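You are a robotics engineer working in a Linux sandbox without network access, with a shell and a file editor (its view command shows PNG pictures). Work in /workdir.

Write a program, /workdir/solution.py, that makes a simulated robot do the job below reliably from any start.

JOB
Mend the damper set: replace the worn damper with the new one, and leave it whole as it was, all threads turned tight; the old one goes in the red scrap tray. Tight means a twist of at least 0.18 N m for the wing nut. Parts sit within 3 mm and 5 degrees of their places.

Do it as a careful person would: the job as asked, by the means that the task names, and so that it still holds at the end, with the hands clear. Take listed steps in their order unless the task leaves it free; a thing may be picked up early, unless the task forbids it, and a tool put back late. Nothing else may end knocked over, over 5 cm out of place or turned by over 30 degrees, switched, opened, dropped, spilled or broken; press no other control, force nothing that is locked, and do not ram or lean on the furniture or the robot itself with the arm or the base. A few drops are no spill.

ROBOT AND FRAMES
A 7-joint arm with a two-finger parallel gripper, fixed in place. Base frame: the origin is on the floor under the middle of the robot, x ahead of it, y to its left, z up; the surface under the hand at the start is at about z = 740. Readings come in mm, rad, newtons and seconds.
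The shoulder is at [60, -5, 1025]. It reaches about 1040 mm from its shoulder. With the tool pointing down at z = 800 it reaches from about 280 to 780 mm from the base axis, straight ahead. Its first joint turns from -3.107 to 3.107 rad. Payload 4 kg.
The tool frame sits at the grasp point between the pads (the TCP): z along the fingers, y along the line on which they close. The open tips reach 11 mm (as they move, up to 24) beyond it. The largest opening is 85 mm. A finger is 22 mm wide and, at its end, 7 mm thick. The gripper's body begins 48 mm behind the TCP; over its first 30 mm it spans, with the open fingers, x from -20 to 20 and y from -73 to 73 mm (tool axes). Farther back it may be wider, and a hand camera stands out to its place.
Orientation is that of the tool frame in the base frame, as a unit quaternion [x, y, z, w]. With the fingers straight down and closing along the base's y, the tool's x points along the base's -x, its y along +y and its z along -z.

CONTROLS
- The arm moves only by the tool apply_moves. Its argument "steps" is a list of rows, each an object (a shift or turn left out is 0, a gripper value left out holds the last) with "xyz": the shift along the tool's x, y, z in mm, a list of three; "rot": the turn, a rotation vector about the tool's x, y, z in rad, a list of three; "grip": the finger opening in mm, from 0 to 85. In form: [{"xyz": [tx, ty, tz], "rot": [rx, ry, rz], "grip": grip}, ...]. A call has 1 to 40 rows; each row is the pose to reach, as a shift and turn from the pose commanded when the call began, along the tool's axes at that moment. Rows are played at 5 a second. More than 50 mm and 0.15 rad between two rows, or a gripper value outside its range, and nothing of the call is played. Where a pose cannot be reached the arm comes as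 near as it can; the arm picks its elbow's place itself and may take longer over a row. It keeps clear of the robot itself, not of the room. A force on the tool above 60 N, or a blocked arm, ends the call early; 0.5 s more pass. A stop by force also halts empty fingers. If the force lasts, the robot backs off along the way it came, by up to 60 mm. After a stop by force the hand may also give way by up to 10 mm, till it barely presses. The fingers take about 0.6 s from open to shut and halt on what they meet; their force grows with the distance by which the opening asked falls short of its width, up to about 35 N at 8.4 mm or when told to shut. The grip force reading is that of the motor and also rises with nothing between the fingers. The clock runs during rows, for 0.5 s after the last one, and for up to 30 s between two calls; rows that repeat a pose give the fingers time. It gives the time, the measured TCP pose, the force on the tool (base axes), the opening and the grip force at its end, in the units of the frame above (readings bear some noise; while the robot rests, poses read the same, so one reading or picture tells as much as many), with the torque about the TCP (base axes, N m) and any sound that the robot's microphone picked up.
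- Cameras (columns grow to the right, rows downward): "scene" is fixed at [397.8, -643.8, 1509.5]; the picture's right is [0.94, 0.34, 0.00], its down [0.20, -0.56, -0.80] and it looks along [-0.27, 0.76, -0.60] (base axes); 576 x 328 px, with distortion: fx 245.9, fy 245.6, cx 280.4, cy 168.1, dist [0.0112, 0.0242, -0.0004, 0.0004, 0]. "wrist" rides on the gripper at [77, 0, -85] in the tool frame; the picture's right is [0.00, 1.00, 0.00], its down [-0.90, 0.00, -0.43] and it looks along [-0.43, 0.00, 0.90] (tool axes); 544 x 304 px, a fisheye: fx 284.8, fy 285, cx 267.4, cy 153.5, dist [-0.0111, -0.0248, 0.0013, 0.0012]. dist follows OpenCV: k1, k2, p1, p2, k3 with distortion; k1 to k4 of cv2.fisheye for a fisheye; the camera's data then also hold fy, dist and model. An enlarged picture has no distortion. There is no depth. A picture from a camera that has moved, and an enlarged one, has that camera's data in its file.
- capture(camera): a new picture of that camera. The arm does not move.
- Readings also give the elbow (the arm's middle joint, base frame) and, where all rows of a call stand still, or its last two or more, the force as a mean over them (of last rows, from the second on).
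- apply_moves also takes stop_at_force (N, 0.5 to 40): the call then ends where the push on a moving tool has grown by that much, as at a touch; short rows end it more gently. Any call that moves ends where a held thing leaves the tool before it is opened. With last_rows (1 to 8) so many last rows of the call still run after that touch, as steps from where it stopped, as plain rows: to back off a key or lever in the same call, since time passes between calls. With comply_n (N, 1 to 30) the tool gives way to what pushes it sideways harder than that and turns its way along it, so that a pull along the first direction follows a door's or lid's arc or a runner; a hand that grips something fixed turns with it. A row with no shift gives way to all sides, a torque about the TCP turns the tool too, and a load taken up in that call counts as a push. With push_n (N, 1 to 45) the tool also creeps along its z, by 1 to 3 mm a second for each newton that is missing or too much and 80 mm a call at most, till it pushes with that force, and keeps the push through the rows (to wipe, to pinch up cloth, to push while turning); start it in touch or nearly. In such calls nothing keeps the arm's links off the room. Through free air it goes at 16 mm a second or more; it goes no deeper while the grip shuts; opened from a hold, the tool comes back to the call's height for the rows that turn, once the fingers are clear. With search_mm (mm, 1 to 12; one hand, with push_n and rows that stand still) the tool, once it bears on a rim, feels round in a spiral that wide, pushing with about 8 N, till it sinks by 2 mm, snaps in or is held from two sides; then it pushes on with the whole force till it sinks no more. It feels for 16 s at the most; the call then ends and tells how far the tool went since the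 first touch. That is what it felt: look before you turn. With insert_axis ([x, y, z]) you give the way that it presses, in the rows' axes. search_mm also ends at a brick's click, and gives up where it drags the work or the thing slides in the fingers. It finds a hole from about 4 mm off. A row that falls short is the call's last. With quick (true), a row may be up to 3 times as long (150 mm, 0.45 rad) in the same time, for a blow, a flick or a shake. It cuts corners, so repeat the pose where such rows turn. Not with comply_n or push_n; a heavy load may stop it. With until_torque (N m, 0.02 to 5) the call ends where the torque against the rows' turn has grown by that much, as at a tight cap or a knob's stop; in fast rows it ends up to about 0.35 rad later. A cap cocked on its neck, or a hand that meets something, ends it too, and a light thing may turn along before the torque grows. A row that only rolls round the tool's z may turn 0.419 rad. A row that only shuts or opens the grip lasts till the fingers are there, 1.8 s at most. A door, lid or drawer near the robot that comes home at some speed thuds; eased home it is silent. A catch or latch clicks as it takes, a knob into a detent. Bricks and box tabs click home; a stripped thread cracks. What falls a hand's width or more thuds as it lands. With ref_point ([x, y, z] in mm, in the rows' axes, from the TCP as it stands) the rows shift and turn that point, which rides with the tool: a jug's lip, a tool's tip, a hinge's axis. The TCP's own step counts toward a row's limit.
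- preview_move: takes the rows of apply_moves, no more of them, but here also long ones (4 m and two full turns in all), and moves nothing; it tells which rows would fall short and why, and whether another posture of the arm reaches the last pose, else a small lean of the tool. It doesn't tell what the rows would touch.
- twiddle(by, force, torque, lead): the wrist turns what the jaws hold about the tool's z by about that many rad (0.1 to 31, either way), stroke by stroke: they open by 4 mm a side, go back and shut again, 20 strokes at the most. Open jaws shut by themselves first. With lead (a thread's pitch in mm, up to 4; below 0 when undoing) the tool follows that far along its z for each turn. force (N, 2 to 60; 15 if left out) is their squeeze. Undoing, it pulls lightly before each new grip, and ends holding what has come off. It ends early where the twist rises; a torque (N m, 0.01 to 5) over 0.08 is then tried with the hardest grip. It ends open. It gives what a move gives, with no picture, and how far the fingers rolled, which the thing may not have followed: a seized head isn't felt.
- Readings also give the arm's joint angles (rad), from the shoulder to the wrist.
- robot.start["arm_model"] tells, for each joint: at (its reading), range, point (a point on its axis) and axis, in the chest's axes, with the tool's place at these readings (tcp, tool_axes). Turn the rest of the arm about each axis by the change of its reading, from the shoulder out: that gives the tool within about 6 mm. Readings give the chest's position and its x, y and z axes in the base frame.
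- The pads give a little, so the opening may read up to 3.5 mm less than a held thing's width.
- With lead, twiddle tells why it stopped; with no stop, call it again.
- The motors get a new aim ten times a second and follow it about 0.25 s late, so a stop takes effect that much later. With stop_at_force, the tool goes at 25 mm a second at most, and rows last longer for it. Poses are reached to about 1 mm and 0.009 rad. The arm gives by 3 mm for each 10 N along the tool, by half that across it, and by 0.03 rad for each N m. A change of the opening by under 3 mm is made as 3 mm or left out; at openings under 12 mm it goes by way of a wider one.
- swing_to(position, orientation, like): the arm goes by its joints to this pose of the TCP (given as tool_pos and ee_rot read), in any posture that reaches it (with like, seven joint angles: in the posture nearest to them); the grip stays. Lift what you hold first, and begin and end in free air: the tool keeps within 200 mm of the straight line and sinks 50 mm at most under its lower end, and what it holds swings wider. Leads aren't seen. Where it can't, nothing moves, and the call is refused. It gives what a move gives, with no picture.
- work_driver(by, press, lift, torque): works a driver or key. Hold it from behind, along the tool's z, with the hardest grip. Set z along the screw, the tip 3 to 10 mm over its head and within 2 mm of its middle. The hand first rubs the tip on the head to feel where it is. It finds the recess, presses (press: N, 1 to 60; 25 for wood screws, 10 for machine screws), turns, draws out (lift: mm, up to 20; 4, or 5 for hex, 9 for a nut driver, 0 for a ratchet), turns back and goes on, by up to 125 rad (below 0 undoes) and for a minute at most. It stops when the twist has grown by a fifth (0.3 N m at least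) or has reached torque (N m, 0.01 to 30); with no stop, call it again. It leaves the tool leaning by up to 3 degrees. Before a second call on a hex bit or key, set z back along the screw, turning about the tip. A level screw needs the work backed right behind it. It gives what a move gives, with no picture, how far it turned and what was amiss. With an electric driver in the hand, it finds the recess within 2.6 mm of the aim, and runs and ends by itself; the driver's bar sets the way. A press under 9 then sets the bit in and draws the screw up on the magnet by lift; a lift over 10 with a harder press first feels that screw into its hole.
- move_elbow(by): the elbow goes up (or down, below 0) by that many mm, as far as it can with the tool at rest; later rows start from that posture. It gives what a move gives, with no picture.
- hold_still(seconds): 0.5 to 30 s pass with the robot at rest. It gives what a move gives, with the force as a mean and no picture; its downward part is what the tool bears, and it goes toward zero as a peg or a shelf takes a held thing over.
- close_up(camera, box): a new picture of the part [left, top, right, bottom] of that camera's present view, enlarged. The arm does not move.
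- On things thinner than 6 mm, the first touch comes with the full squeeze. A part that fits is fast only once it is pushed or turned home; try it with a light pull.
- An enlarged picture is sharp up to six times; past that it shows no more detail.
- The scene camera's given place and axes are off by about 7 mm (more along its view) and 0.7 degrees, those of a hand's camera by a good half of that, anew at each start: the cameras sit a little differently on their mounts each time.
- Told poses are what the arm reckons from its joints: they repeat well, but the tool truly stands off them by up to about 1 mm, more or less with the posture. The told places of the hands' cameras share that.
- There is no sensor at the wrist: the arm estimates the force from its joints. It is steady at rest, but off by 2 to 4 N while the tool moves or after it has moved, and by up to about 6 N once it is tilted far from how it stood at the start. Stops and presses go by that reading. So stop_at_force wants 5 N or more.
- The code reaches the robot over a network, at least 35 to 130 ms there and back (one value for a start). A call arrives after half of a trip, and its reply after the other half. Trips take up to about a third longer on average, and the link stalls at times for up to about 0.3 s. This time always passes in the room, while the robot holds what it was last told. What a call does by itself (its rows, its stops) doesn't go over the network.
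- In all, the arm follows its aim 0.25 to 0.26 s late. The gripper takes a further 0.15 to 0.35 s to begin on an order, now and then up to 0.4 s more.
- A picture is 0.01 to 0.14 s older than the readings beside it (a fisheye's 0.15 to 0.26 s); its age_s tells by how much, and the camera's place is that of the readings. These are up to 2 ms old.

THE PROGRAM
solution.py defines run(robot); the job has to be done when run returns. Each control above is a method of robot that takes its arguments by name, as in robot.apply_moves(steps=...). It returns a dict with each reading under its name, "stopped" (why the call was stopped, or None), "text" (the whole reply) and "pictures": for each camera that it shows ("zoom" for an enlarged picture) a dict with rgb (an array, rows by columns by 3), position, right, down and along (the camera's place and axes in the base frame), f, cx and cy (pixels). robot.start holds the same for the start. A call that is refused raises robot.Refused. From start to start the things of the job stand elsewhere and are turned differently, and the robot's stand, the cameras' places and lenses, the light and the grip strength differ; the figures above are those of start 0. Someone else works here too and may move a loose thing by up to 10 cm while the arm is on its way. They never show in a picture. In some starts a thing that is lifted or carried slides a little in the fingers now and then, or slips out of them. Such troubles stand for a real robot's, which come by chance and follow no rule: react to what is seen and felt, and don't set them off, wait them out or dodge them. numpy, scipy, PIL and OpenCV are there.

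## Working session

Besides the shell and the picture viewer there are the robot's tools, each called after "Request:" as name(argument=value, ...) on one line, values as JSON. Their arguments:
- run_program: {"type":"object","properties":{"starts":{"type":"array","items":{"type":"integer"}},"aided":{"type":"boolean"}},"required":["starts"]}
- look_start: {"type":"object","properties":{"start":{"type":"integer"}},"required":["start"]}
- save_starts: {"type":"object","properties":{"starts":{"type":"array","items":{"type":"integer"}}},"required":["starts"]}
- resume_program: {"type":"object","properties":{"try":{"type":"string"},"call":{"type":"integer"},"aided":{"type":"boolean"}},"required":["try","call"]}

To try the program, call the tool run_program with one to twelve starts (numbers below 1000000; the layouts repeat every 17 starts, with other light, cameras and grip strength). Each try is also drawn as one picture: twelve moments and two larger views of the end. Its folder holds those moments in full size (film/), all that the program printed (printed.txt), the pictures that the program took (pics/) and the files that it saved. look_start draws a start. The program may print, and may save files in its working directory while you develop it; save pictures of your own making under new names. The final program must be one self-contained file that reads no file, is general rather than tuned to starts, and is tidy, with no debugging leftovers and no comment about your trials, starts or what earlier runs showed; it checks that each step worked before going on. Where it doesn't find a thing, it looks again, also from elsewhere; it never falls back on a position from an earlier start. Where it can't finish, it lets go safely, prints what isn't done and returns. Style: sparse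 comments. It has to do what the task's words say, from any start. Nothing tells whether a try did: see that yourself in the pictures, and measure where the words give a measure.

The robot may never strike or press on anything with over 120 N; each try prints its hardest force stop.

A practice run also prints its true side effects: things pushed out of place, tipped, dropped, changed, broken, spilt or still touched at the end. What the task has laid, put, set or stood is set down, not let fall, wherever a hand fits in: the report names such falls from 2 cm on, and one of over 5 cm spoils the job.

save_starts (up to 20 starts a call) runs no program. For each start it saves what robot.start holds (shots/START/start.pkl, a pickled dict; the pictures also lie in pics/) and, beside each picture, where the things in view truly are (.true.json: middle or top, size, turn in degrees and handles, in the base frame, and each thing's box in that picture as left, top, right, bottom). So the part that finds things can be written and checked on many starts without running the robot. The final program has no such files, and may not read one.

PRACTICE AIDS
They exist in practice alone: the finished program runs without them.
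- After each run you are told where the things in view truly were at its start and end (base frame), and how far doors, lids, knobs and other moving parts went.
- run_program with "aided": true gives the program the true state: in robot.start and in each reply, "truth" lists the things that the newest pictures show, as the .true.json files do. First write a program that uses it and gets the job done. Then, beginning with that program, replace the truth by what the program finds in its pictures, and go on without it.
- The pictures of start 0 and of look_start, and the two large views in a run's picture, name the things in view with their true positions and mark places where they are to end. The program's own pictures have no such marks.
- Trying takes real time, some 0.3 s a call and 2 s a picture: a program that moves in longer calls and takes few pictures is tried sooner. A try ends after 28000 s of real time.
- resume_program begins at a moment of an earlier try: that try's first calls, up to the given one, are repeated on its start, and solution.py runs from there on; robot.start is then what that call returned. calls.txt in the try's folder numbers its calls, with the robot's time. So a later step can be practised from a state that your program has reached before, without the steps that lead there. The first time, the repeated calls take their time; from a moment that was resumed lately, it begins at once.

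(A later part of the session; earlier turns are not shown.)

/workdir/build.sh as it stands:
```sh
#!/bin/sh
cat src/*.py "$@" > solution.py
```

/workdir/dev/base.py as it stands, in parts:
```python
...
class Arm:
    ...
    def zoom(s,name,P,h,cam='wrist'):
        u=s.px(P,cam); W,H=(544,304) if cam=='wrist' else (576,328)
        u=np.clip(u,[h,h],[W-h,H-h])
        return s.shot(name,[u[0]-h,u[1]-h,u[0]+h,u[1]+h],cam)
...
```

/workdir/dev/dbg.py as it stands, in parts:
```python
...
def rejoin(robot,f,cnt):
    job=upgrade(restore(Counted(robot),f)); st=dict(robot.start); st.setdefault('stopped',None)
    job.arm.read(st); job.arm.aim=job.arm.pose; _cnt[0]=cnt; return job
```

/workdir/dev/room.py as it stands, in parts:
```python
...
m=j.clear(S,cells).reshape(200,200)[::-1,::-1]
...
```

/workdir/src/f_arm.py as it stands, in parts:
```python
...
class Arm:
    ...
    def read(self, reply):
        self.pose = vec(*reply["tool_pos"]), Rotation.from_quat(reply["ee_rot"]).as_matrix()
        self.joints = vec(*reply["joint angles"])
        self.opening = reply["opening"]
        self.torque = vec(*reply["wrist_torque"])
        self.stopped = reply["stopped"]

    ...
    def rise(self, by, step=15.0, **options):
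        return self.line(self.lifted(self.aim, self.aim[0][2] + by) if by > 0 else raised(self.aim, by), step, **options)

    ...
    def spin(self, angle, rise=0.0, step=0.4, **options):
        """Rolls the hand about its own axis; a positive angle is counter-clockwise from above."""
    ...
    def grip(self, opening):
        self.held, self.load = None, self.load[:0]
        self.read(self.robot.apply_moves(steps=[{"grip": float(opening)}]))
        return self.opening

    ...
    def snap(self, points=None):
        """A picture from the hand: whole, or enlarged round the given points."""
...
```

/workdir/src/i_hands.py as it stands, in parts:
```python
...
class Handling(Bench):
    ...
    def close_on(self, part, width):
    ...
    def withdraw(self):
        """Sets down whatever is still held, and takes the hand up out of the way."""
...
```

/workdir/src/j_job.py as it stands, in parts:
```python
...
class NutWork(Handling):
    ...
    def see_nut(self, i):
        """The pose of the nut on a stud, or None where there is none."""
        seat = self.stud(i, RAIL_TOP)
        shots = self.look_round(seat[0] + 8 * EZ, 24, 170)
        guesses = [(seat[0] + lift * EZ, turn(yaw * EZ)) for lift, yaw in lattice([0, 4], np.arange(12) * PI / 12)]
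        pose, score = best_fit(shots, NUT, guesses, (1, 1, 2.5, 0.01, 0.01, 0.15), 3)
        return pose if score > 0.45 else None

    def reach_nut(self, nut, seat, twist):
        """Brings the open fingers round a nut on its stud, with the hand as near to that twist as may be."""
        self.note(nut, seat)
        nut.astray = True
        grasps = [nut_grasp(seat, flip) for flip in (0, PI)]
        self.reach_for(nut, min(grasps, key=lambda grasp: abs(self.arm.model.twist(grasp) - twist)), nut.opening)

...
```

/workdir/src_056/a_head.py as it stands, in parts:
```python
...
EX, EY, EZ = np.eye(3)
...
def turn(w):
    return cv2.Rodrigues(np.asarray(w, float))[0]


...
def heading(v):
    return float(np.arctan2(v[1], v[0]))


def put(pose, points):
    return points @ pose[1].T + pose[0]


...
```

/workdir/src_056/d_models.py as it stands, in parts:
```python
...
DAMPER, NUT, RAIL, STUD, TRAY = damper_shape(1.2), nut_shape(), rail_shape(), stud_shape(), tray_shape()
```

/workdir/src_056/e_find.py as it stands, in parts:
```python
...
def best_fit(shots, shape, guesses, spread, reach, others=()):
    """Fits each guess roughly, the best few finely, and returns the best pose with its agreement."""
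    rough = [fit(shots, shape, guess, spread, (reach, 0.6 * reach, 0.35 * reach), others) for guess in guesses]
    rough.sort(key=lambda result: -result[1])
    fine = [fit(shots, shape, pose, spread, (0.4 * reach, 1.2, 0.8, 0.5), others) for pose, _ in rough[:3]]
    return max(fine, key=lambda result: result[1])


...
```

Request:
resume_program(try="060_start114", call=851, aided=true)

```text
start 114: the program ran to its end; ended at 1425 s after 111 calls; force stops 0; side effects: none; picture: runs/061_start114/film.png
truly, at the start (base frame, mm): damper middle [644.0, -247.0, 802.0], turned -135.0 degrees; damper middle [624.0, -267.0, 802.0], turned -135.0 degrees; damper middle [603.0, -288.0, 802.0], turned -135.0 degrees; new damper middle [415.0, -394.0, 751.0], turned 15.0 degrees; damper middle [562.0, -329.0, 802.0], turned -135.0 degrees; damper middle [542.0, -349.0, 802.0], turned -135.0 degrees; damper rail middle [594.0, -297.0, 848.0], turned -135.0 degrees; wing nut middle [670.0, -221.0, 865.0], turned -135.0 degrees; wing nut middle [518.0, -373.0, 865.0], turned -135.0 degrees; worn damper middle [583.0, -308.0, 802.0], turned -135.0 degrees; red scrap tray top [789.0, -82.0, 744.0], turned 22.0 degrees
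truly, at the end (base frame, mm): damper middle [644.0, -247.0, 802.0], turned -135.0 degrees; damper middle [624.0, -267.0, 802.0], turned -135.0 degrees; damper middle [603.0, -288.0, 802.0], turned -135.0 degrees; new damper middle [583.0, -308.0, 802.0], turned -135.0 degrees; damper middle [562.0, -329.0, 802.0], turned -135.0 degrees; damper middle [542.0, -349.0, 802.0], turned -135.0 degrees; damper rail middle [594.0, -297.0, 848.0], turned -135.0 degrees; wing nut middle [670.0, -221.0, 865.0], turned 127.0 degrees; wing nut middle [518.0, -373.0, 865.0], turned 0.0 degrees; worn damper middle [794.0, -84.0, 755.0], turned -72.0 degrees; red scrap tray top [789.0, -83.0, 744.0], turned 22.0 degrees; scrap tray middle [789.0, -83.0, 752.0], turned -158.0 degrees; leaflet middle [911.0, -429.0, 873.0], turned -127.0 degrees; damper stand middle [453.0, -461.0, 766.0], turned -113.0 degrees
nut 0 [ 517.4 -373.5  856. ] up[-0.   -0.01  1.  ] hd1
open 0.02 shut 0.0
0.024:0.07:14.0   0.050:0.01:14.0   0.086:0.02:14.0   0.114:-0.07:14.0   0.146:-0.03:13.7   0.176:-0.03:13.7   0.204:-0.09:13.7   opened 0.06999999999999999
after [ 517.4 -373.5  856.1] up[-0.   -0.01  1.  ] hd1
nut 1 [ 670.1 -221.   855.9] up[-0.  0.  1.] hd161
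open -0.04 shut -0.04
0.022:0.10:14.0   0.051:0.06:14.0   0.087:-0.04:14.0   0.114:-0.07:14.0   0.145:-0.14:13.7   0.176:-0.11:13.7   0.205:-0.07:13.7   0.233:-0.05:13.7   0.268:0.01:13.3   0.297:0.00:13.3   0.323:0.04:13.3   0.353:0.05:13.3   0.378:0.12:12.9   0.406:0.30:13.3   0.424:0.54:13.3   0.450:0.82:14.0   0.476:1.01:14.4   0.497:1.17:14.8   0.529:1.19:15.6   0.557:1.38:16.0   0.584:1.32:16.4   0.615:1.30:16.8   0.645:1.33:16.8   0.677:1.48:17.2   0.705:1.49:17.6   0.735:1.45:17.9   0.763:1.49:17.9   0.794:1.42:18.3   0.825:1.50:18.3   0.854:1.52:18.7   0.880:1.53:19.1   0.913:1.52:19.1   0.940:1.49:19.5   0.973:1.54:19.9   1.001:1.53:19.9   1.027:1.50:20.3   1.055:1.51:20.3   1.090:1.63:20.7   1.115:1.64:21.1   1.147:1.55:21.1   1.177:1.61:21.4   1.206:1.55:21.8   1.237:1.57:21.8   1.265:1.65:22.2   1.295:1.68:22.2   opened 0.04
after [ 670.  -221.   856.4] up[-0. -0.  1.] hd127
```

```bash
cd /workdir && cat > dev/e15.py <<'E'


import glob
def run(robot):
    f=glob.glob('/workdir/runs/060_start114/state_nut_on1*')[0]
    job=rejoin(robot,f,int(f.split('_')[-1].split('.')[0])); arm=job.arm; LIMIT[0]=9999
    nut=job.nuts[0]
    def angle():
        shot=arm.snap(put(nut.pose,NUT.corners))
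        pose,score=best_fit([shot],NUT,[(nut.pose[0],turn(a*EZ)@nut.pose[1]) for a in np.arange(-1.5,1.6,.25)],(1,1,.3,.01,.01,.15),3)
        nut.pose=pose; return round(float(np.degrees(heading(pose[1][:,0]))),1),round(float(score),2)
    def step(a):
        r=arm.robot.apply_moves(steps=[{'rot':[0,0,a]}]); arm.read(r); arm.aim=arm.pose
    seat=job.see_nut(0); job.reach_nut(nut,seat,0.8); print('start',angle())
    job.close_on(nut,nut.width); step(0.25); arm.grip(nut.opening)
    def series(n):
        for k in range(n):
            job.close_on(nut,nut.width); step(0.06); t=arm.torque[2]; w=arm.opening; arm.grip(nut.opening); t-=arm.torque[2]
            print(f'  T {t:.2f} w {w} hand {np.degrees(heading(arm.pose[1][:,0])):.1f} nut',angle())
            if t>1.2: break
    series(14)
    job.close_on(nut,nut.width); arm.spin(1.9,step=0.2); arm.grip(nut.opening); print('backed off',angle())
    job.close_on(nut,nut.width); arm.spin(-0.7,step=0.2); arm.grip(nut.opening); print('on',angle())
    series(30)
    arm.rise(20); job.withdraw()
E
./build.sh dev/dbg.py dev/e15.py
```

```text
(no output)
```

Request:
resume_program(try="060_start114", call=851, aided=true)

```text
start 114: the program ran to its end; ended at 1548 s after 239 calls; force stops 0; side effects: none; picture: runs/062_start114/film.png
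truly, at the start (base frame, mm): damper middle [644.0, -247.0, 802.0], turned -135.0 degrees; damper middle [624.0, -267.0, 802.0], turned -135.0 degrees; damper middle [603.0, -288.0, 802.0], turned -135.0 degrees; new damper middle [415.0, -394.0, 751.0], turned 15.0 degrees; damper middle [562.0, -329.0, 802.0], turned -135.0 degrees; damper middle [542.0, -349.0, 802.0], turned -135.0 degrees; damper rail middle [594.0, -297.0, 848.0], turned -135.0 degrees; wing nut middle [670.0, -221.0, 865.0], turned -135.0 degrees; wing nut middle [518.0, -373.0, 865.0], turned -135.0 degrees; worn damper middle [583.0, -308.0, 802.0], turned -135.0 degrees; red scrap tray top [789.0, -82.0, 744.0], turned 22.0 degrees
truly, at the end (base frame, mm): damper middle [644.0, -247.0, 802.0], turned -135.0 degrees; damper middle [624.0, -267.0, 802.0], turned -135.0 degrees; damper middle [603.0, -288.0, 802.0], turned -135.0 degrees; new damper middle [583.0, -308.0, 802.0], turned -135.0 degrees; damper middle [562.0, -329.0, 802.0], turned -135.0 degrees; damper middle [542.0, -349.0, 802.0], turned -135.0 degrees; damper rail middle [594.0, -297.0, 848.0], turned -135.0 degrees; wing nut middle [670.0, -221.0, 865.0], turned 161.0 degrees; wing nut middle [518.0, -373.0, 865.0], turned -32.0 degrees; worn damper middle [794.0, -84.0, 755.0], turned -72.0 degrees; red scrap tray top [789.0, -83.0, 744.0], turned 22.0 degrees; damper stand middle [453.0, -461.0, 766.0], turned -113.0 degrees; key slip middle [382.0, -523.0, 757.0], turned -45.0 degrees; bass key block middle [322.0, -544.0, 784.0], turned -135.0 degrees; name board middle [463.0, -690.0, 770.0], turned -45.0 degrees; slotted rest middle [463.0, -690.0, 749.0], turned -135.0 degrees
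start (0.4, 1.0)
  T -0.14 w 13.3 hand -17.4 nut (0.1, 0.96)
  T 0.16 w 12.9 hand -21.2 nut (0.1, 0.98)
  T 0.40 w 13.3 hand -24.7 nut (-0.2, 0.95)
  T 0.61 w 13.7 hand -27.8 nut (-2.4, 0.96)
  T 0.75 w 13.7 hand -31.2 nut (-5.5, 0.97)
  T 0.74 w 13.7 hand -34.7 nut (-8.4, 0.97)
  T 0.78 w 14.0 hand -38.4 nut (-11.8, 0.97)
  T 0.92 w 14.0 hand -41.6 nut (-14.7, 0.98)
  T 0.90 w 14.0 hand -45.0 nut (-17.5, 0.97)
  T 0.91 w 14.4 hand -48.4 nut (-20.6, 0.97)
  T 0.85 w 14.4 hand -52.0 nut (-23.7, 0.97)
  T 0.91 w 14.4 hand -55.3 nut (-27.1, 0.95)
  T 1.00 w 14.8 hand -58.9 nut (-30.0, 0.94)
  T 1.08 w 15.2 hand -62.3 nut (-32.1, 0.92)
backed off (21.3, 0.9)
on (22.5, 0.99)
  T -0.03 w 13.3 hand 3.3 nut (22.5, 0.98)
  T 0.18 w 12.9 hand -0.2 nut (22.3, 0.93)
  T 0.29 w 13.3 hand -3.6 nut (20.3, 0.93)
  T 0.29 w 13.3 hand -7.3 nut (16.7, 0.92)
  T 0.33 w 13.3 hand -10.6 nut (13.6, 0.96)
  T 0.36 w 13.3 hand -14.2 nut (11.5, 0.89)
  T 0.51 w 13.3 hand -17.6 nut (7.5, 0.96)
  T 0.61 w 13.3 hand -21.1 nut (4.1, 0.95)
  T 0.61 w 13.7 hand -24.5 nut (1.1, 0.96)
  T 0.56 w 13.7 hand -27.9 nut (-2.0, 0.96)
  T 0.72 w 13.7 hand -31.6 nut (-5.5, 0.96)
  T 0.78 w 13.7 hand -34.7 nut (-8.7, 0.98)
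  T 0.82 w 14.0 hand -38.3 nut (-11.7, 0.97)
  T 0.92 w 14.0 hand -41.6 nut (-14.6, 0.96)
  T 0.87 w 14.0 hand -45.0 nut (-17.8, 0.98)
  T 0.78 w 14.4 hand -48.4 nut (-20.7, 0.98)
  T 1.09 w 14.4 hand -52.0 nut (-23.6, 0.98)
  T 1.01 w 14.8 hand -55.5 nut (-26.2, 0.95)
  T 0.97 w 14.8 hand -58.9 nut (-29.6, 0.96)
  T 1.21 w 14.8 hand -62.3 nut (-32.6, 0.92)
```

```bash
cd /workdir && ./build.sh && rm -rf src_062 && cp -r src src_062 && python3 -c "import solution" && rm -rf __pycache__ && md5sum solution.py && cp solution.py solution_063.py && diff solution.py solution_057.py
```

```text
5b9c8a4f2b77dc809257f328450130c9  solution.py
1502,1503d1501
<         if part is self.new and part.pose and abs(part.pose[1][2, 0]) > 0.9:  # on its end it shows little felt
<             ways.insert(0, self.glance)
1631d1628
<             as_before = not stages and not tray_shots and axes[2] @ part.pose[1][2] > 0.95
1637d1633
<                 cost += as_before * (PI - norm(rotvec(pose[1] @ part.pose[1].T)))  # half a turn offers its other side
1714d1709
<                 print(f"Setback: {trouble}.")
1840d1834
<                 print(f"A wing nut is tight, at {twist - arm.torque[2]:.2f} N m.")
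```

Request:
run_program(starts=[2001,2002,2003,2004,2005,2006,2007,2008,2009,2010,2011,2012])

```text
start 2001: the program ran to its end; ended at 1387 s after 885 calls; force stops 0; side effects: none; picture: runs/063_start2001/film.png
truly, at the start (base frame, mm): damper middle [644.0, -247.0, 802.0], turned -135.0 degrees; damper middle [624.0, -267.0, 802.0], turned -135.0 degrees; damper middle [603.0, -288.0, 802.0], turned -135.0 degrees; new damper middle [415.0, -394.0, 751.0], turned 15.0 degrees; damper middle [562.0, -329.0, 802.0], turned -135.0 degrees; damper middle [542.0, -349.0, 802.0], turned -135.0 degrees; damper rail middle [594.0, -297.0, 848.0], turned -135.0 degrees; wing nut middle [670.0, -221.0, 865.0], turned -135.0 degrees; wing nut middle [518.0, -373.0, 865.0], turned -135.0 degrees; worn damper middle [583.0, -308.0, 802.0], turned -135.0 degrees; red scrap tray top [789.0, -82.0, 744.0], turned 22.0 degrees
truly, at the end (base frame, mm): damper middle [644.0, -247.0, 802.0], turned -135.0 degrees; damper middle [624.0, -267.0, 802.0], turned -135.0 degrees; damper middle [603.0, -288.0, 802.0], turned -135.0 degrees; new damper middle [583.0, -308.0, 802.0], turned -135.0 degrees; damper middle [562.0, -329.0, 802.0], turned -135.0 degrees; damper middle [542.0, -349.0, 802.0], turned -135.0 degrees; damper rail middle [593.0, -297.0, 848.0], turned -135.0 degrees; wing nut middle [670.0, -221.0, 865.0], turned -147.0 degrees; wing nut middle [518.0, -373.0, 865.0], turned -14.0 degrees; worn damper middle [794.0, -83.0, 755.0], turned -69.0 degrees; red scrap tray top [789.0, -83.0, 744.0], turned 22.0 degrees; scrap tray middle [789.0, -83.0, 752.0], turned -158.0 degrees; leaflet middle [911.0, -429.0, 873.0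], turned -127.0 degrees; damper stand middle [453.0, -461.0, 766.0], turned -113.0 degrees
Setback: the new damper is not where it was.
A wing nut is tight, at 0.62 N m.
A wing nut is tight, at 0.51 N m.
The damper set is mended.

start 2002: the program ran to its end; ended at 1533 s after 964 calls; force stops 0; side effects: none; picture: runs/063_start2002/film.png
truly, at the start (base frame, mm): damper middle [680.0, 231.0, 802.0], turned -90.0 degrees; damper middle [680.0, 202.0, 802.0], turned -90.0 degrees; damper middle [680.0, 173.0, 802.0], turned -90.0 degrees; new damper middle [578.0, 1.0, 751.0], turned 149.0 degrees; damper middle [680.0, 115.0, 802.0], turned -90.0 degrees; damper middle [680.0, 86.0, 802.0], turned -90.0 degrees; damper rail middle [680.0, 160.0, 848.0], turned -90.0 degrees; wing nut middle [680.0, 268.0, 865.0], turned -90.0 degrees; wing nut middle [680.0, 52.0, 865.0], turned -90.0 degrees; worn damper middle [680.0, 144.0, 802.0], turned -90.0 degrees; red scrap tray top [551.0, 392.0, 744.0], turned 108.0 degrees
truly, at the end (base frame, mm): damper middle [680.0, 231.0, 802.0], turned -90.0 degrees; damper middle [680.0, 202.0, 802.0], turned -90.0 degrees; damper middle [680.0, 173.0, 802.0], turned -90.0 degrees; new damper middle [680.0, 144.0, 802.0], turned -90.0 degrees; damper middle [680.0, 115.0, 802.0], turned -90.0 degrees; damper middle [680.0, 86.0, 802.0], turned -90.0 degrees; damper rail middle [680.0, 160.0, 848.0], turned -90.0 degrees; wing nut middle [680.0, 268.0, 865.0], turned 71.0 degrees; wing nut middle [680.0, 52.0, 865.0], turned -151.0 degrees; worn damper middle [557.0, 390.0, 755.0], turned -58.0 degrees; red scrap tray top [551.0, 391.0, 744.0], turned 108.0 degrees; scrap tray middle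 [551.0, 391.0, 752.0], turned -72.0 degrees; leaflet middle [986.0, 264.0, 873.0], turned -95.0 degrees; damper stand middle [768.0, -73.0, 766.0], turned -122.0 degrees
Setback: a part slipped out of the fingers.
A wing nut is tight, at 0.61 N m.
A wing nut is tight, at 0.46 N m.
The damper set is mended.

start 2003: the program ran to its end; ended at 1644 s after 1074 calls; force stops 0; side effects: none; picture: runs/063_start2003/film.png
truly, at the start (base frame, mm): damper middle [644.0, -247.0, 802.0], turned -135.0 degrees; damper middle [624.0, -267.0, 802.0], turned -135.0 degrees; damper middle [603.0, -288.0, 802.0], turned -135.0 degrees; new damper middle [435.0, -417.0, 751.0], turned -125.0 degrees; damper middle [562.0, -329.0, 802.0], turned -135.0 degrees; damper middle [542.0, -349.0, 802.0], turned -135.0 degrees; damper rail middle [594.0, -297.0, 848.0], turned -135.0 degrees; wing nut middle [670.0, -221.0, 865.0], turned -135.0 degrees; wing nut middle [518.0, -373.0, 865.0], turned -135.0 degrees; worn damper middle [583.0, -308.0, 802.0], turned -135.0 degrees; red scrap tray top [697.0, -44.0, 744.0], turned 61.0 degrees
truly, at the end (base frame, mm): damper middle [644.0, -247.0, 802.0], turned -135.0 degrees; damper middle [624.0, -267.0, 802.0], turned -135.0 degrees; damper middle [603.0, -288.0, 802.0], turned -135.0 degrees; new damper middle [583.0, -308.0, 802.0], turned -135.0 degrees; damper middle [562.0, -329.0, 802.0], turned -135.0 degrees; damper middle [542.0, -349.0, 802.0], turned -135.0 degrees; damper rail middle [594.0, -297.0, 848.0], turned -135.0 degrees; wing nut middle [670.0, -221.0, 865.0], turned -159.0 degrees; wing nut middle [518.0, -373.0, 865.0], turned 166.0 degrees; worn damper middle [708.0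, -48.0, 755.0], turned -51.0 degrees; red scrap tray top [697.0, -44.0, 744.0], turned 61.0 degrees; scrap tray middle [697.0, -44.0, 752.0], turned -119.0 degrees; leaflet middle [760.0, -565.0, 873.0], turned -132.0 degrees; damper stand middle [380.0, -429.0, 766.0], turned -123.0 degrees
Setback: the arm finds no way.
A wing nut is tight, at 0.60 N m.
A wing nut is tight, at 0.82 N m.
The damper set is mended.

start 2004: the program ran to its end; ended at 1402 s after 869 calls; force stops 0; side effects: none; picture: runs/063_start2004/film.png
truly, at the start (base frame, mm): damper middle [630.0, 382.0, 802.0], turned -90.0 degrees; damper middle [630.0, 353.0, 802.0], turned -90.0 degrees; damper middle [630.0, 324.0, 802.0], turned -90.0 degrees; new damper middle [635.0, 62.0, 764.0], turned -65.0 degrees; damper middle [630.0, 266.0, 802.0], turned -90.0 degrees; damper middle [630.0, 237.0, 802.0], turned -90.0 degrees; damper rail middle [630.0, 310.0, 848.0], turned -90.0 degrees; wing nut middle [630.0, 418.0, 865.0], turned -90.0 degrees; wing nut middle [630.0, 202.0, 865.0], turned -90.0 degrees; worn damper middle [630.0, 295.0, 802.0], turned -90.0 degrees; red scrap tray top [609.0, 570.0, 744.0], turned 69.0 degrees; bass key block middle [612.0, -57.0, 784.0], turned -90.0 degrees; damper stand middle [537.0, 112.0, 766.0], turned -58.0 degrees; key slip middle [640.0, 1.0, 757.0], turned 0.0 degrees
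truly, at the end (base frame, mm): damper middle [630.0, 382.0, 802.0], turned -90.0 degrees; damper middle [630.0, 353.0, 802.0], turned -90.0 degrees; damper middle [630.0, 324.0, 802.0], turned -90.0 degrees; new damper middle [630.0, 295.0, 802.0], turned -90.0 degrees; damper middle [630.0, 266.0, 802.0], turned -90.0 degrees; damper middle [630.0, 237.0, 802.0], turned -90.0 degrees; damper rail middle [630.0, 310.0, 848.0], turned -90.0 degrees; wing nut middle [630.0, 418.0, 865.0], turned -99.0 degrees; wing nut middle [630.0, 202.0, 865.0], turned 47.0 degrees; worn damper middle [610.0, 571.0, 755.0], turned 2.0 degrees; red scrap tray top [610.0, 570.0, 744.0], turned 69.0 degrees; scrap tray middle [610.0, 570.0, 752.0], turned -111.0 degrees; leaflet middle [929.0, 405.0, 873.0], turned -85.0 degrees; damper stand middle [537.0, 112.0, 766.0], turned -58.0 degrees
A wing nut is tight, at 0.77 N m.
A wing nut is tight, at 0.56 N m.
The damper set is mended.

start 2005: the program ran to its end; ended at 1385 s after 870 calls; force stops 0; side effects: none; picture: runs/063_start2005/film.png
truly, at the start (base frame, mm): damper middle [580.0, 381.0, 802.0], turned -90.0 degrees; damper middle [580.0, 352.0, 802.0], turned -90.0 degrees; damper middle [580.0, 323.0, 802.0], turned -90.0 degrees; new damper middle [465.0, 163.0, 750.0], turned -116.0 degrees; damper middle [580.0, 265.0, 802.0], turned -90.0 degrees; damper middle [580.0, 236.0, 802.0], turned -90.0 degrees; damper rail middle [580.0, 310.0, 848.0], turned -90.0 degrees; wing nut middle [580.0, 418.0, 865.0], turned -90.0 degrees; wing nut middle [580.0, 202.0, 865.0], turned -90.0 degrees; worn damper middle [580.0, 294.0, 802.0], turned -90.0 degrees; red scrap tray top [551.0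, 545.0, 744.0], turned 101.0 degrees
truly, at the end (base frame, mm): damper middle [580.0, 381.0, 802.0], turned -90.0 degrees; damper middle [580.0, 352.0, 802.0], turned -90.0 degrees; damper middle [580.0, 323.0, 802.0], turned -90.0 degrees; new damper middle [580.0, 294.0, 802.0], turned -90.0 degrees; damper middle [580.0, 265.0, 802.0], turned -90.0 degrees; damper middle [580.0, 236.0, 802.0], turned -90.0 degrees; damper rail middle [580.0, 309.0, 848.0], turned -90.0 degrees; wing nut middle [580.0, 418.0, 865.0], turned -124.0 degrees; wing nut middle [580.0, 202.0, 865.0], turned 60.0 degrees; worn damper middle [550.0, 539.0, 755.0], turned -21.0 degrees; red scrap tray top [551.0, 545.0, 744.0], turned 101.0 degrees; scrap tray middle [551.0, 545.0, 752.0], turned -79.0 degrees; leaflet middle [826.0, 305.0, 873.0], turned -86.0 degrees; damper stand middle [578.0, 70.0, 766.0], turned -78.0 degrees
A wing nut is tight, at 0.60 N m.
A wing nut is tight, at 0.49 N m.
The damper set is mended.

start 2006: the program ran to its end; ended at 2235 s after 1389 calls; force stops 0; side effects: none; picture: runs/063_start2006/film.png
truly, at the start (base frame, mm): damper middle [580.0, 282.0, 802.0], turned -90.0 degrees; damper middle [580.0, 253.0, 802.0], turned -90.0 degrees; damper middle [580.0, 224.0, 802.0], turned -90.0 degrees; new damper middle [650.0, 60.0, 750.0], turned 94.0 degrees; damper middle [580.0, 166.0, 802.0], turned -90.0 degrees; damper middle [580.0, 137.0, 802.0], turned -90.0 degrees; damper rail middle [580.0, 210.0, 848.0], turned -90.0 degrees; wing nut middle [580.0, 318.0, 865.0], turned -90.0 degrees; wing nut middle [580.0, 102.0, 865.0], turned -90.0 degrees; worn damper middle [580.0, 195.0, 802.0], turned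 -90.0 degrees; red scrap tray top [577.0, 477.0, 744.0], turned 97.0 degrees
truly, at the end (base frame, mm): damper middle [580.0, 282.0, 802.0], turned -90.0 degrees; damper middle [580.0, 253.0, 802.0], turned -90.0 degrees; damper middle [580.0, 224.0, 802.0], turned -90.0 degrees; new damper middle [580.0, 195.0, 802.0], turned -90.0 degrees; damper middle [580.0, 166.0, 802.0], turned -90.0 degrees; damper middle [580.0, 137.0, 802.0], turned -90.0 degrees; damper rail middle [580.0, 210.0, 848.0], turned -90.0 degrees; wing nut middle [580.0, 318.0, 865.0], turned 61.0 degrees; wing nut middle [580.0, 102.0, 865.0], turned 31.0 degrees; worn damper middle [582.0, 472.0, 755.0], turned -34.0 degrees; red scrap tray top [577.0, 477.0, 744.0], turned 97.0 degrees; scrap tray middle [577.0, 477.0, 752.0], turned -83.0 degrees; leaflet middle [909.0, 173.0, 873.0], turned -88.0 degrees; damper stand middle [624.0, -24.0, 766.0], turned -103.0 degrees
Setback: a part slipped out of the fingers.
Setback: a part slipped out of the fingers.
Setback: a part slipped out of the fingers.
Setback: the wing nut is not where it was.
Setback: a part slipped out of the fingers.
Setback: a part slipped out of the fingers.
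A wing nut is tight, at 0.71 N m.
A wing nut is tight, at 0.57 N m.
The damper set is mended.

start 2007: the program ran to its end; ended at 1604 s after 999 calls; force stops 0; side effects: none; picture: runs/063_start2007/film.png
truly, at the start (base frame, mm): damper middle [331.0, -580.0, 802.0], turned 180.0 degrees; damper middle [302.0, -580.0, 802.0], turned 180.0 degrees; damper middle [273.0, -580.0, 802.0], turned 180.0 degrees; new damper middle [81.0, -598.0, 751.0], turned -81.0 degrees; damper middle [215.0, -580.0, 802.0], turned 180.0 degrees; damper middle [186.0, -580.0, 802.0], turned 180.0 degrees; damper rail middle [260.0, -580.0, 848.0], turned -180.0 degrees; wing nut middle [368.0, -580.0, 865.0], turned -180.0 degrees; wing nut middle [152.0, -580.0, 865.0], turned -180.0 degrees; worn damper middle [244.0, -580.0, 802.0], turned 180.0 degrees; red scrap tray top [500.0, -514.0, 744.0], turned 23.0 degrees; damper stand middle [66.0, -513.0, 766.0], turned 161.0 degrees
truly, at the end (base frame, mm): damper middle [331.0, -580.0, 802.0], turned 180.0 degrees; damper middle [302.0, -580.0, 802.0], turned 180.0 degrees; damper middle [273.0, -580.0, 802.0], turned 180.0 degrees; new damper middle [244.0, -580.0, 802.0], turned 180.0 degrees; damper middle [215.0, -580.0, 802.0], turned 180.0 degrees; damper middle [186.0, -580.0, 802.0], turned 180.0 degrees; damper rail middle [260.0, -580.0, 848.0], turned -180.0 degrees; wing nut middle [368.0, -580.0, 865.0], turned 123.0 degrees; wing nut middle [152.0, -580.0, 865.0], turned -37.0 degrees; worn damper middle [506.0, -507.0, 755.0], turned 43.0 degrees; red scrap tray top [500.0, -515.0, 744.0], turned 23.0 degrees; scrap tray middle [500.0, -515.0, 752.0], turned -157.0 degrees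; leaflet middle [207.0, -870.0, 873.0], turned 170.0 degrees; damper stand middle [66.0, -513.0, 766.0], turned 161.0 degrees
Setback: something is in the way of the new damper.
Setback: a part slipped out of the fingers.
A wing nut is tight, at 0.49 N m.
A wing nut is tight, at 1.01 N m.
The damper set is mended.

start 2008: the program ran to its end; ended at 1303 s after 829 calls; force stops 0; side effects: none; picture: runs/063_start2008/film.png
truly, at the start (base frame, mm): damper middle [680.0, 232.0, 802.0], turned -90.0 degrees; damper middle [680.0, 203.0, 802.0], turned -90.0 degrees; damper middle [680.0, 174.0, 802.0], turned -90.0 degrees; new damper middle [700.0, -39.0, 751.0], turned -100.0 degrees; damper middle [680.0, 116.0, 802.0], turned -90.0 degrees; damper middle [680.0, 87.0, 802.0], turned -90.0 degrees; damper rail middle [680.0, 160.0, 848.0], turned -90.0 degrees; wing nut middle [680.0, 268.0, 865.0], turned -90.0 degrees; wing nut middle [680.0, 52.0, 865.0], turned -90.0 degrees; worn damper middle [680.0, 145.0, 802.0], turned -90.0 degrees; red scrap tray top [621.0, 398.0, 744.0], turned 83.0 degrees; bass key block middle [662.0, -207.0, 784.0], turned -90.0 degrees; key slip middle [690.0, -149.0, 757.0], turned 0.0 degrees; damper stand middle [745.0, -69.0, 766.0], turned -86.0 degrees
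truly, at the end (base frame, mm): damper middle [680.0, 232.0, 802.0], turned -90.0 degrees; damper middle [680.0, 203.0, 802.0], turned -90.0 degrees; damper middle [680.0, 174.0, 802.0], turned -90.0 degrees; new damper middle [680.0, 145.0, 802.0], turned -90.0 degrees; damper middle [680.0, 116.0, 802.0], turned -90.0 degrees; damper middle [680.0, 87.0, 802.0], turned -90.0 degrees; damper rail middle [680.0, 161.0, 848.0], turned -90.0 degrees; wing nut middle [680.0, 268.0, 865.0], turned -114.0 degrees; wing nut middle [680.0, 52.0, 865.0], turned 39.0 degrees; worn damper middle [623.0, 393.0, 755.0], turned -29.0 degrees; red scrap tray top [621.0, 398.0, 744.0], turned 83.0 degrees; scrap tray middle [621.0, 398.0, 752.0], turned -97.0 degrees; leaflet middle [967.0, 211.0, 873.0], turned -90.0 degrees; damper stand middle [745.0, -69.0, 766.0], turned -86.0 degrees
A wing nut is tight, at 0.46 N m.
A wing nut is tight, at 0.49 N m.
The damper set is mended.

start 2009: the program ran to its end; ended at 1512 s after 940 calls; force stops 0; side effects: none; picture: runs/063_start2009/film.png
truly, at the start (base frame, mm): damper middle [680.0, 232.0, 802.0], turned -90.0 degrees; damper middle [680.0, 203.0, 802.0], turned -90.0 degrees; damper middle [680.0, 174.0, 802.0], turned -90.0 degrees; new damper middle [565.0, -73.0, 751.0], turned -44.0 degrees; damper middle [680.0, 116.0, 802.0], turned -90.0 degrees; damper middle [680.0, 87.0, 802.0], turned -90.0 degrees; damper rail middle [680.0, 160.0, 848.0], turned -90.0 degrees; wing nut middle [680.0, 268.0, 865.0], turned -90.0 degrees; wing nut middle [680.0, 52.0, 865.0], turned -90.0 degrees; worn damper middle [680.0, 145.0, 802.0], turned -90.0 degrees; red scrap tray top [662.0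, 395.0, 744.0], turned 85.0 degrees
truly, at the end (base frame, mm): damper middle [680.0, 232.0, 802.0], turned -90.0 degrees; damper middle [680.0, 203.0, 802.0], turned -90.0 degrees; damper middle [680.0, 174.0, 802.0], turned -90.0 degrees; new damper middle [680.0, 145.0, 802.0], turned -90.0 degrees; damper middle [680.0, 116.0, 802.0], turned -90.0 degrees; damper middle [680.0, 87.0, 802.0], turned -90.0 degrees; damper rail middle [680.0, 161.0, 848.0], turned -90.0 degrees; wing nut middle [680.0, 268.0, 865.0], turned -115.0 degrees; wing nut middle [680.0, 52.0, 865.0], turned -131.0 degrees; worn damper middle [663.0, 390.0, 755.0], turned -18.0 degrees; red scrap tray top [663.0, 394.0, 744.0], turned 85.0 degrees; scrap tray middle [663.0, 394.0, 752.0], turned -95.0 degrees; leaflet middle [928.0, 232.0, 873.0], turned -97.0 degrees; damper stand middle [702.0, -45.0, 766.0], turned -116.0 degrees
Setback: the new damper is not where it was.
Setback: a part slipped out of the fingers.
A wing nut is tight, at 0.52 N m.
A wing nut is tight, at 0.64 N m.
The damper set is mended.

start 2010: the program ran to its end; ended at 1338 s after 840 calls; force stops 0; side effects: none; picture: runs/063_start2010/film.png
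truly, at the start (base frame, mm): damper middle [181.0, -630.0, 802.0], turned 180.0 degrees; damper middle [152.0, -630.0, 802.0], turned 180.0 degrees; damper middle [123.0, -630.0, 802.0], turned 180.0 degrees; new damper middle [-68.0, -717.0, 750.0], turned -49.0 degrees; damper middle [65.0, -630.0, 802.0], turned 180.0 degrees; damper middle [36.0, -630.0, 802.0], turned 180.0 degrees; damper rail middle [110.0, -630.0, 848.0], turned -180.0 degrees; wing nut middle [218.0, -630.0, 865.0], turned -180.0 degrees; wing nut middle [2.0, -630.0, 865.0], turned -180.0 degrees; worn damper middle [94.0, -630.0, 802.0], turned 180.0 degrees; red scrap tray top [358.0, -651.0, 744.0], turned -26.0 degrees
truly, at the end (base frame, mm): damper middle [181.0, -630.0, 802.0], turned 180.0 degrees; damper middle [152.0, -630.0, 802.0], turned 180.0 degrees; damper middle [123.0, -630.0, 802.0], turned 180.0 degrees; new damper middle [95.0, -630.0, 802.0], turned -180.0 degrees; damper middle [65.0, -630.0, 802.0], turned 180.0 degrees; damper middle [36.0, -630.0, 802.0], turned 180.0 degrees; damper rail middle [109.0, -630.0, 848.0], turned 180.0 degrees; wing nut middle [218.0, -630.0, 865.0], turned -58.0 degrees; wing nut middle [2.0, -630.0, 865.0], turned -75.0 degrees; worn damper middle [350.0, -657.0, 755.0], turned -128.0 degrees; red scrap tray top [357.0, -652.0, 744.0], turned -26.0 degrees; scrap tray middle [357.0, -652.0, 752.0], turned 154.0 degrees; leaflet middle [51.0, -924.0, 873.0], turned -173.0 degrees; damper stand middle [-132.0, -542.0, 766.0], turned 157.0 degrees
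A wing nut is tight, at 0.49 N m.
A wing nut is tight, at 0.63 N m.
The damper set is mended.

start 2011: the program ran to its end; ended at 1345 s after 828 calls; force stops 0; side effects: none; picture: runs/063_start2011/film.png
truly, at the start (base frame, mm): damper middle [630.0, 182.0, 802.0], turned -90.0 degrees; damper middle [630.0, 153.0, 802.0], turned -90.0 degrees; damper middle [630.0, 124.0, 802.0], turned -90.0 degrees; new damper middle [605.0, -85.0, 764.0], turned 16.0 degrees; damper middle [630.0, 66.0, 802.0], turned -90.0 degrees; damper middle [630.0, 37.0, 802.0], turned -90.0 degrees; damper rail middle [630.0, 110.0, 848.0], turned -90.0 degrees; wing nut middle [630.0, 218.0, 865.0], turned -90.0 degrees; wing nut middle [630.0, 2.0, 865.0], turned -90.0 degrees; worn damper middle [630.0, 95.0, 802.0], turned -90.0 degrees; red scrap tray top [525.0, 335.0, 744.0], turned 104.0 degrees; scrap tray middle [525.0, 335.0, 752.0], turned -76.0 degrees
truly, at the end (base frame, mm): damper middle [630.0, 182.0, 802.0], turned -90.0 degrees; damper middle [630.0, 153.0, 802.0], turned -90.0 degrees; damper middle [630.0, 124.0, 802.0], turned -90.0 degrees; new damper middle [630.0, 95.0, 802.0], turned -90.0 degrees; damper middle [630.0, 66.0, 802.0], turned -90.0 degrees; damper middle [630.0, 37.0, 802.0], turned -90.0 degrees; damper rail middle [630.0, 111.0, 848.0], turned -90.0 degrees; wing nut middle [630.0, 218.0, 865.0], turned 54.0 degrees; wing nut middle [630.0, 2.0, 865.0], turned 22.0 degrees; worn damper middle [530.0, 332.0, 755.0], turned -63.0 degrees; red scrap tray top [525.0, 333.0, 744.0], turned 104.0 degrees; scrap tray middle [525.0, 333.0, 752.0], turned -76.0 degrees; leaflet middle [932.0, 119.0, 873.0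], turned -92.0 degrees; damper stand middle [664.0, -117.0, 766.0], turned -57.0 degrees
A wing nut is tight, at 0.82 N m.
A wing nut is tight, at 0.69 N m.
The damper set is mended.

start 2012: the program ran to its end; ended at 1378 s after 883 calls; force stops 0; side effects: none; picture: runs/063_start2012/film.png
truly, at the start (base frame, mm): damper middle [381.0, -580.0, 802.0], turned 180.0 degrees; damper middle [352.0, -580.0, 802.0], turned 180.0 degrees; damper middle [323.0, -580.0, 802.0], turned 180.0 degrees; new damper middle [77.0, -585.0, 751.0], turned -65.0 degrees; damper middle [265.0, -580.0, 802.0], turned 180.0 degrees; damper middle [236.0, -580.0, 802.0], turned 180.0 degrees; damper rail middle [310.0, -580.0, 848.0], turned -180.0 degrees; wing nut middle [418.0, -580.0, 865.0], turned -180.0 degrees; wing nut middle [202.0, -580.0, 865.0], turned -180.0 degrees; worn damper middle [294.0, -580.0, 802.0], turned 180.0 degrees; red scrap tray top [581.0, -560.0, 744.0], turned 28.0 degrees; bass key block middle [-57.0, -562.0, 784.0], turned -180.0 degrees; key slip middle [1.0, -590.0, 757.0], turned -90.0 degrees; damper stand middle [67.0, -667.0, 766.0], turned 156.0 degrees; natural key middle [-161.0, -640.0, 755.0], turned -180.0 degrees
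truly, at the end (base frame, mm): damper middle [381.0, -580.0, 802.0], turned 180.0 degrees; damper middle [352.0, -580.0, 802.0], turned 180.0 degrees; damper middle [323.0, -580.0, 802.0], turned 180.0 degrees; new damper middle [294.0, -580.0, 802.0], turned 180.0 degrees; damper middle [265.0, -580.0, 802.0], turned 180.0 degrees; damper middle [236.0, -580.0, 802.0], turned 180.0 degrees; damper rail middle [310.0, -581.0, 848.0], turned 180.0 degrees; wing nut middle [418.0, -580.0, 865.0], turned 167.0 degrees; wing nut middle [202.0, -580.0, 865.0], turned 120.0 degrees; worn damper middle [580.0, -560.0, 755.0], turned -92.0 degrees; red scrap tray top [581.0, -561.0, 744.0], turned 28.0 degrees; scrap tray middle [581.0, -561.0, 752.0], turned -152.0 degrees; leaflet middle [446.0, -897.0, 873.0], turned -172.0 degrees
Setback: a part slipped out of the fingers.
A wing nut is tight, at 0.48 N m.
A wing nut is tight, at 0.54 N m.
The damper set is mended.
```

```bash
cd /workdir && grep -n -i 'swing\|refus' runs/063_start2003/calls.txt | cut -c1-200; grep -c swing runs/063_*/calls.txt; python3 - <<'E'
import glob,os,cv2,numpy as np
fs=sorted(glob.glob('runs/063_start2007/pics/*zoom.png'),key=lambda f:int(os.path.basename(f).split('_')[0]))
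fs=[f for f in fs if int(os.path.basename(f).split('_')[0])>60][:18]
tiles=[]
for f in fs:
    im=cv2.imread(f); im=cv2.resize(im,(230,230)); cv2.putText(im,os.path.basename(f)[:4],(5,20),0,0.7,(0,255,255),2); tiles.append(im)
while len(tiles)%6: tiles.append(tiles[0]*0)
cv2.imwrite('/tmp/m.png',np.vstack([np.hstack(tiles[i:i+6]) for i in range(0,len(tiles),6)]))
E
```

```text
558:558 861.7 s swing_to
559:559 864.0 s swing_to
753:753 1139.4 s swing_to
754:754 1141.8 s swing_to
755:755 1144.3 s swing_to
756:756 1146.8 s swing_to
757:757 1149.3 s swing_to
758:758 1151.9 s swing_to
runs/063_start2001/calls.txt:5
runs/063_start2002/calls.txt:20
runs/063_start2003/calls.txt:8
runs/063_start2004/calls.txt:6
runs/063_start2005/calls.txt:6
runs/063_start2006/calls.txt:0
runs/063_start2007/calls.txt:5
runs/063_start2008/calls.txt:5
runs/063_start2009/calls.txt:0
runs/063_start2010/calls.txt:10
runs/063_start2011/calls.txt:6
runs/063_start2012/calls.txt:5
```

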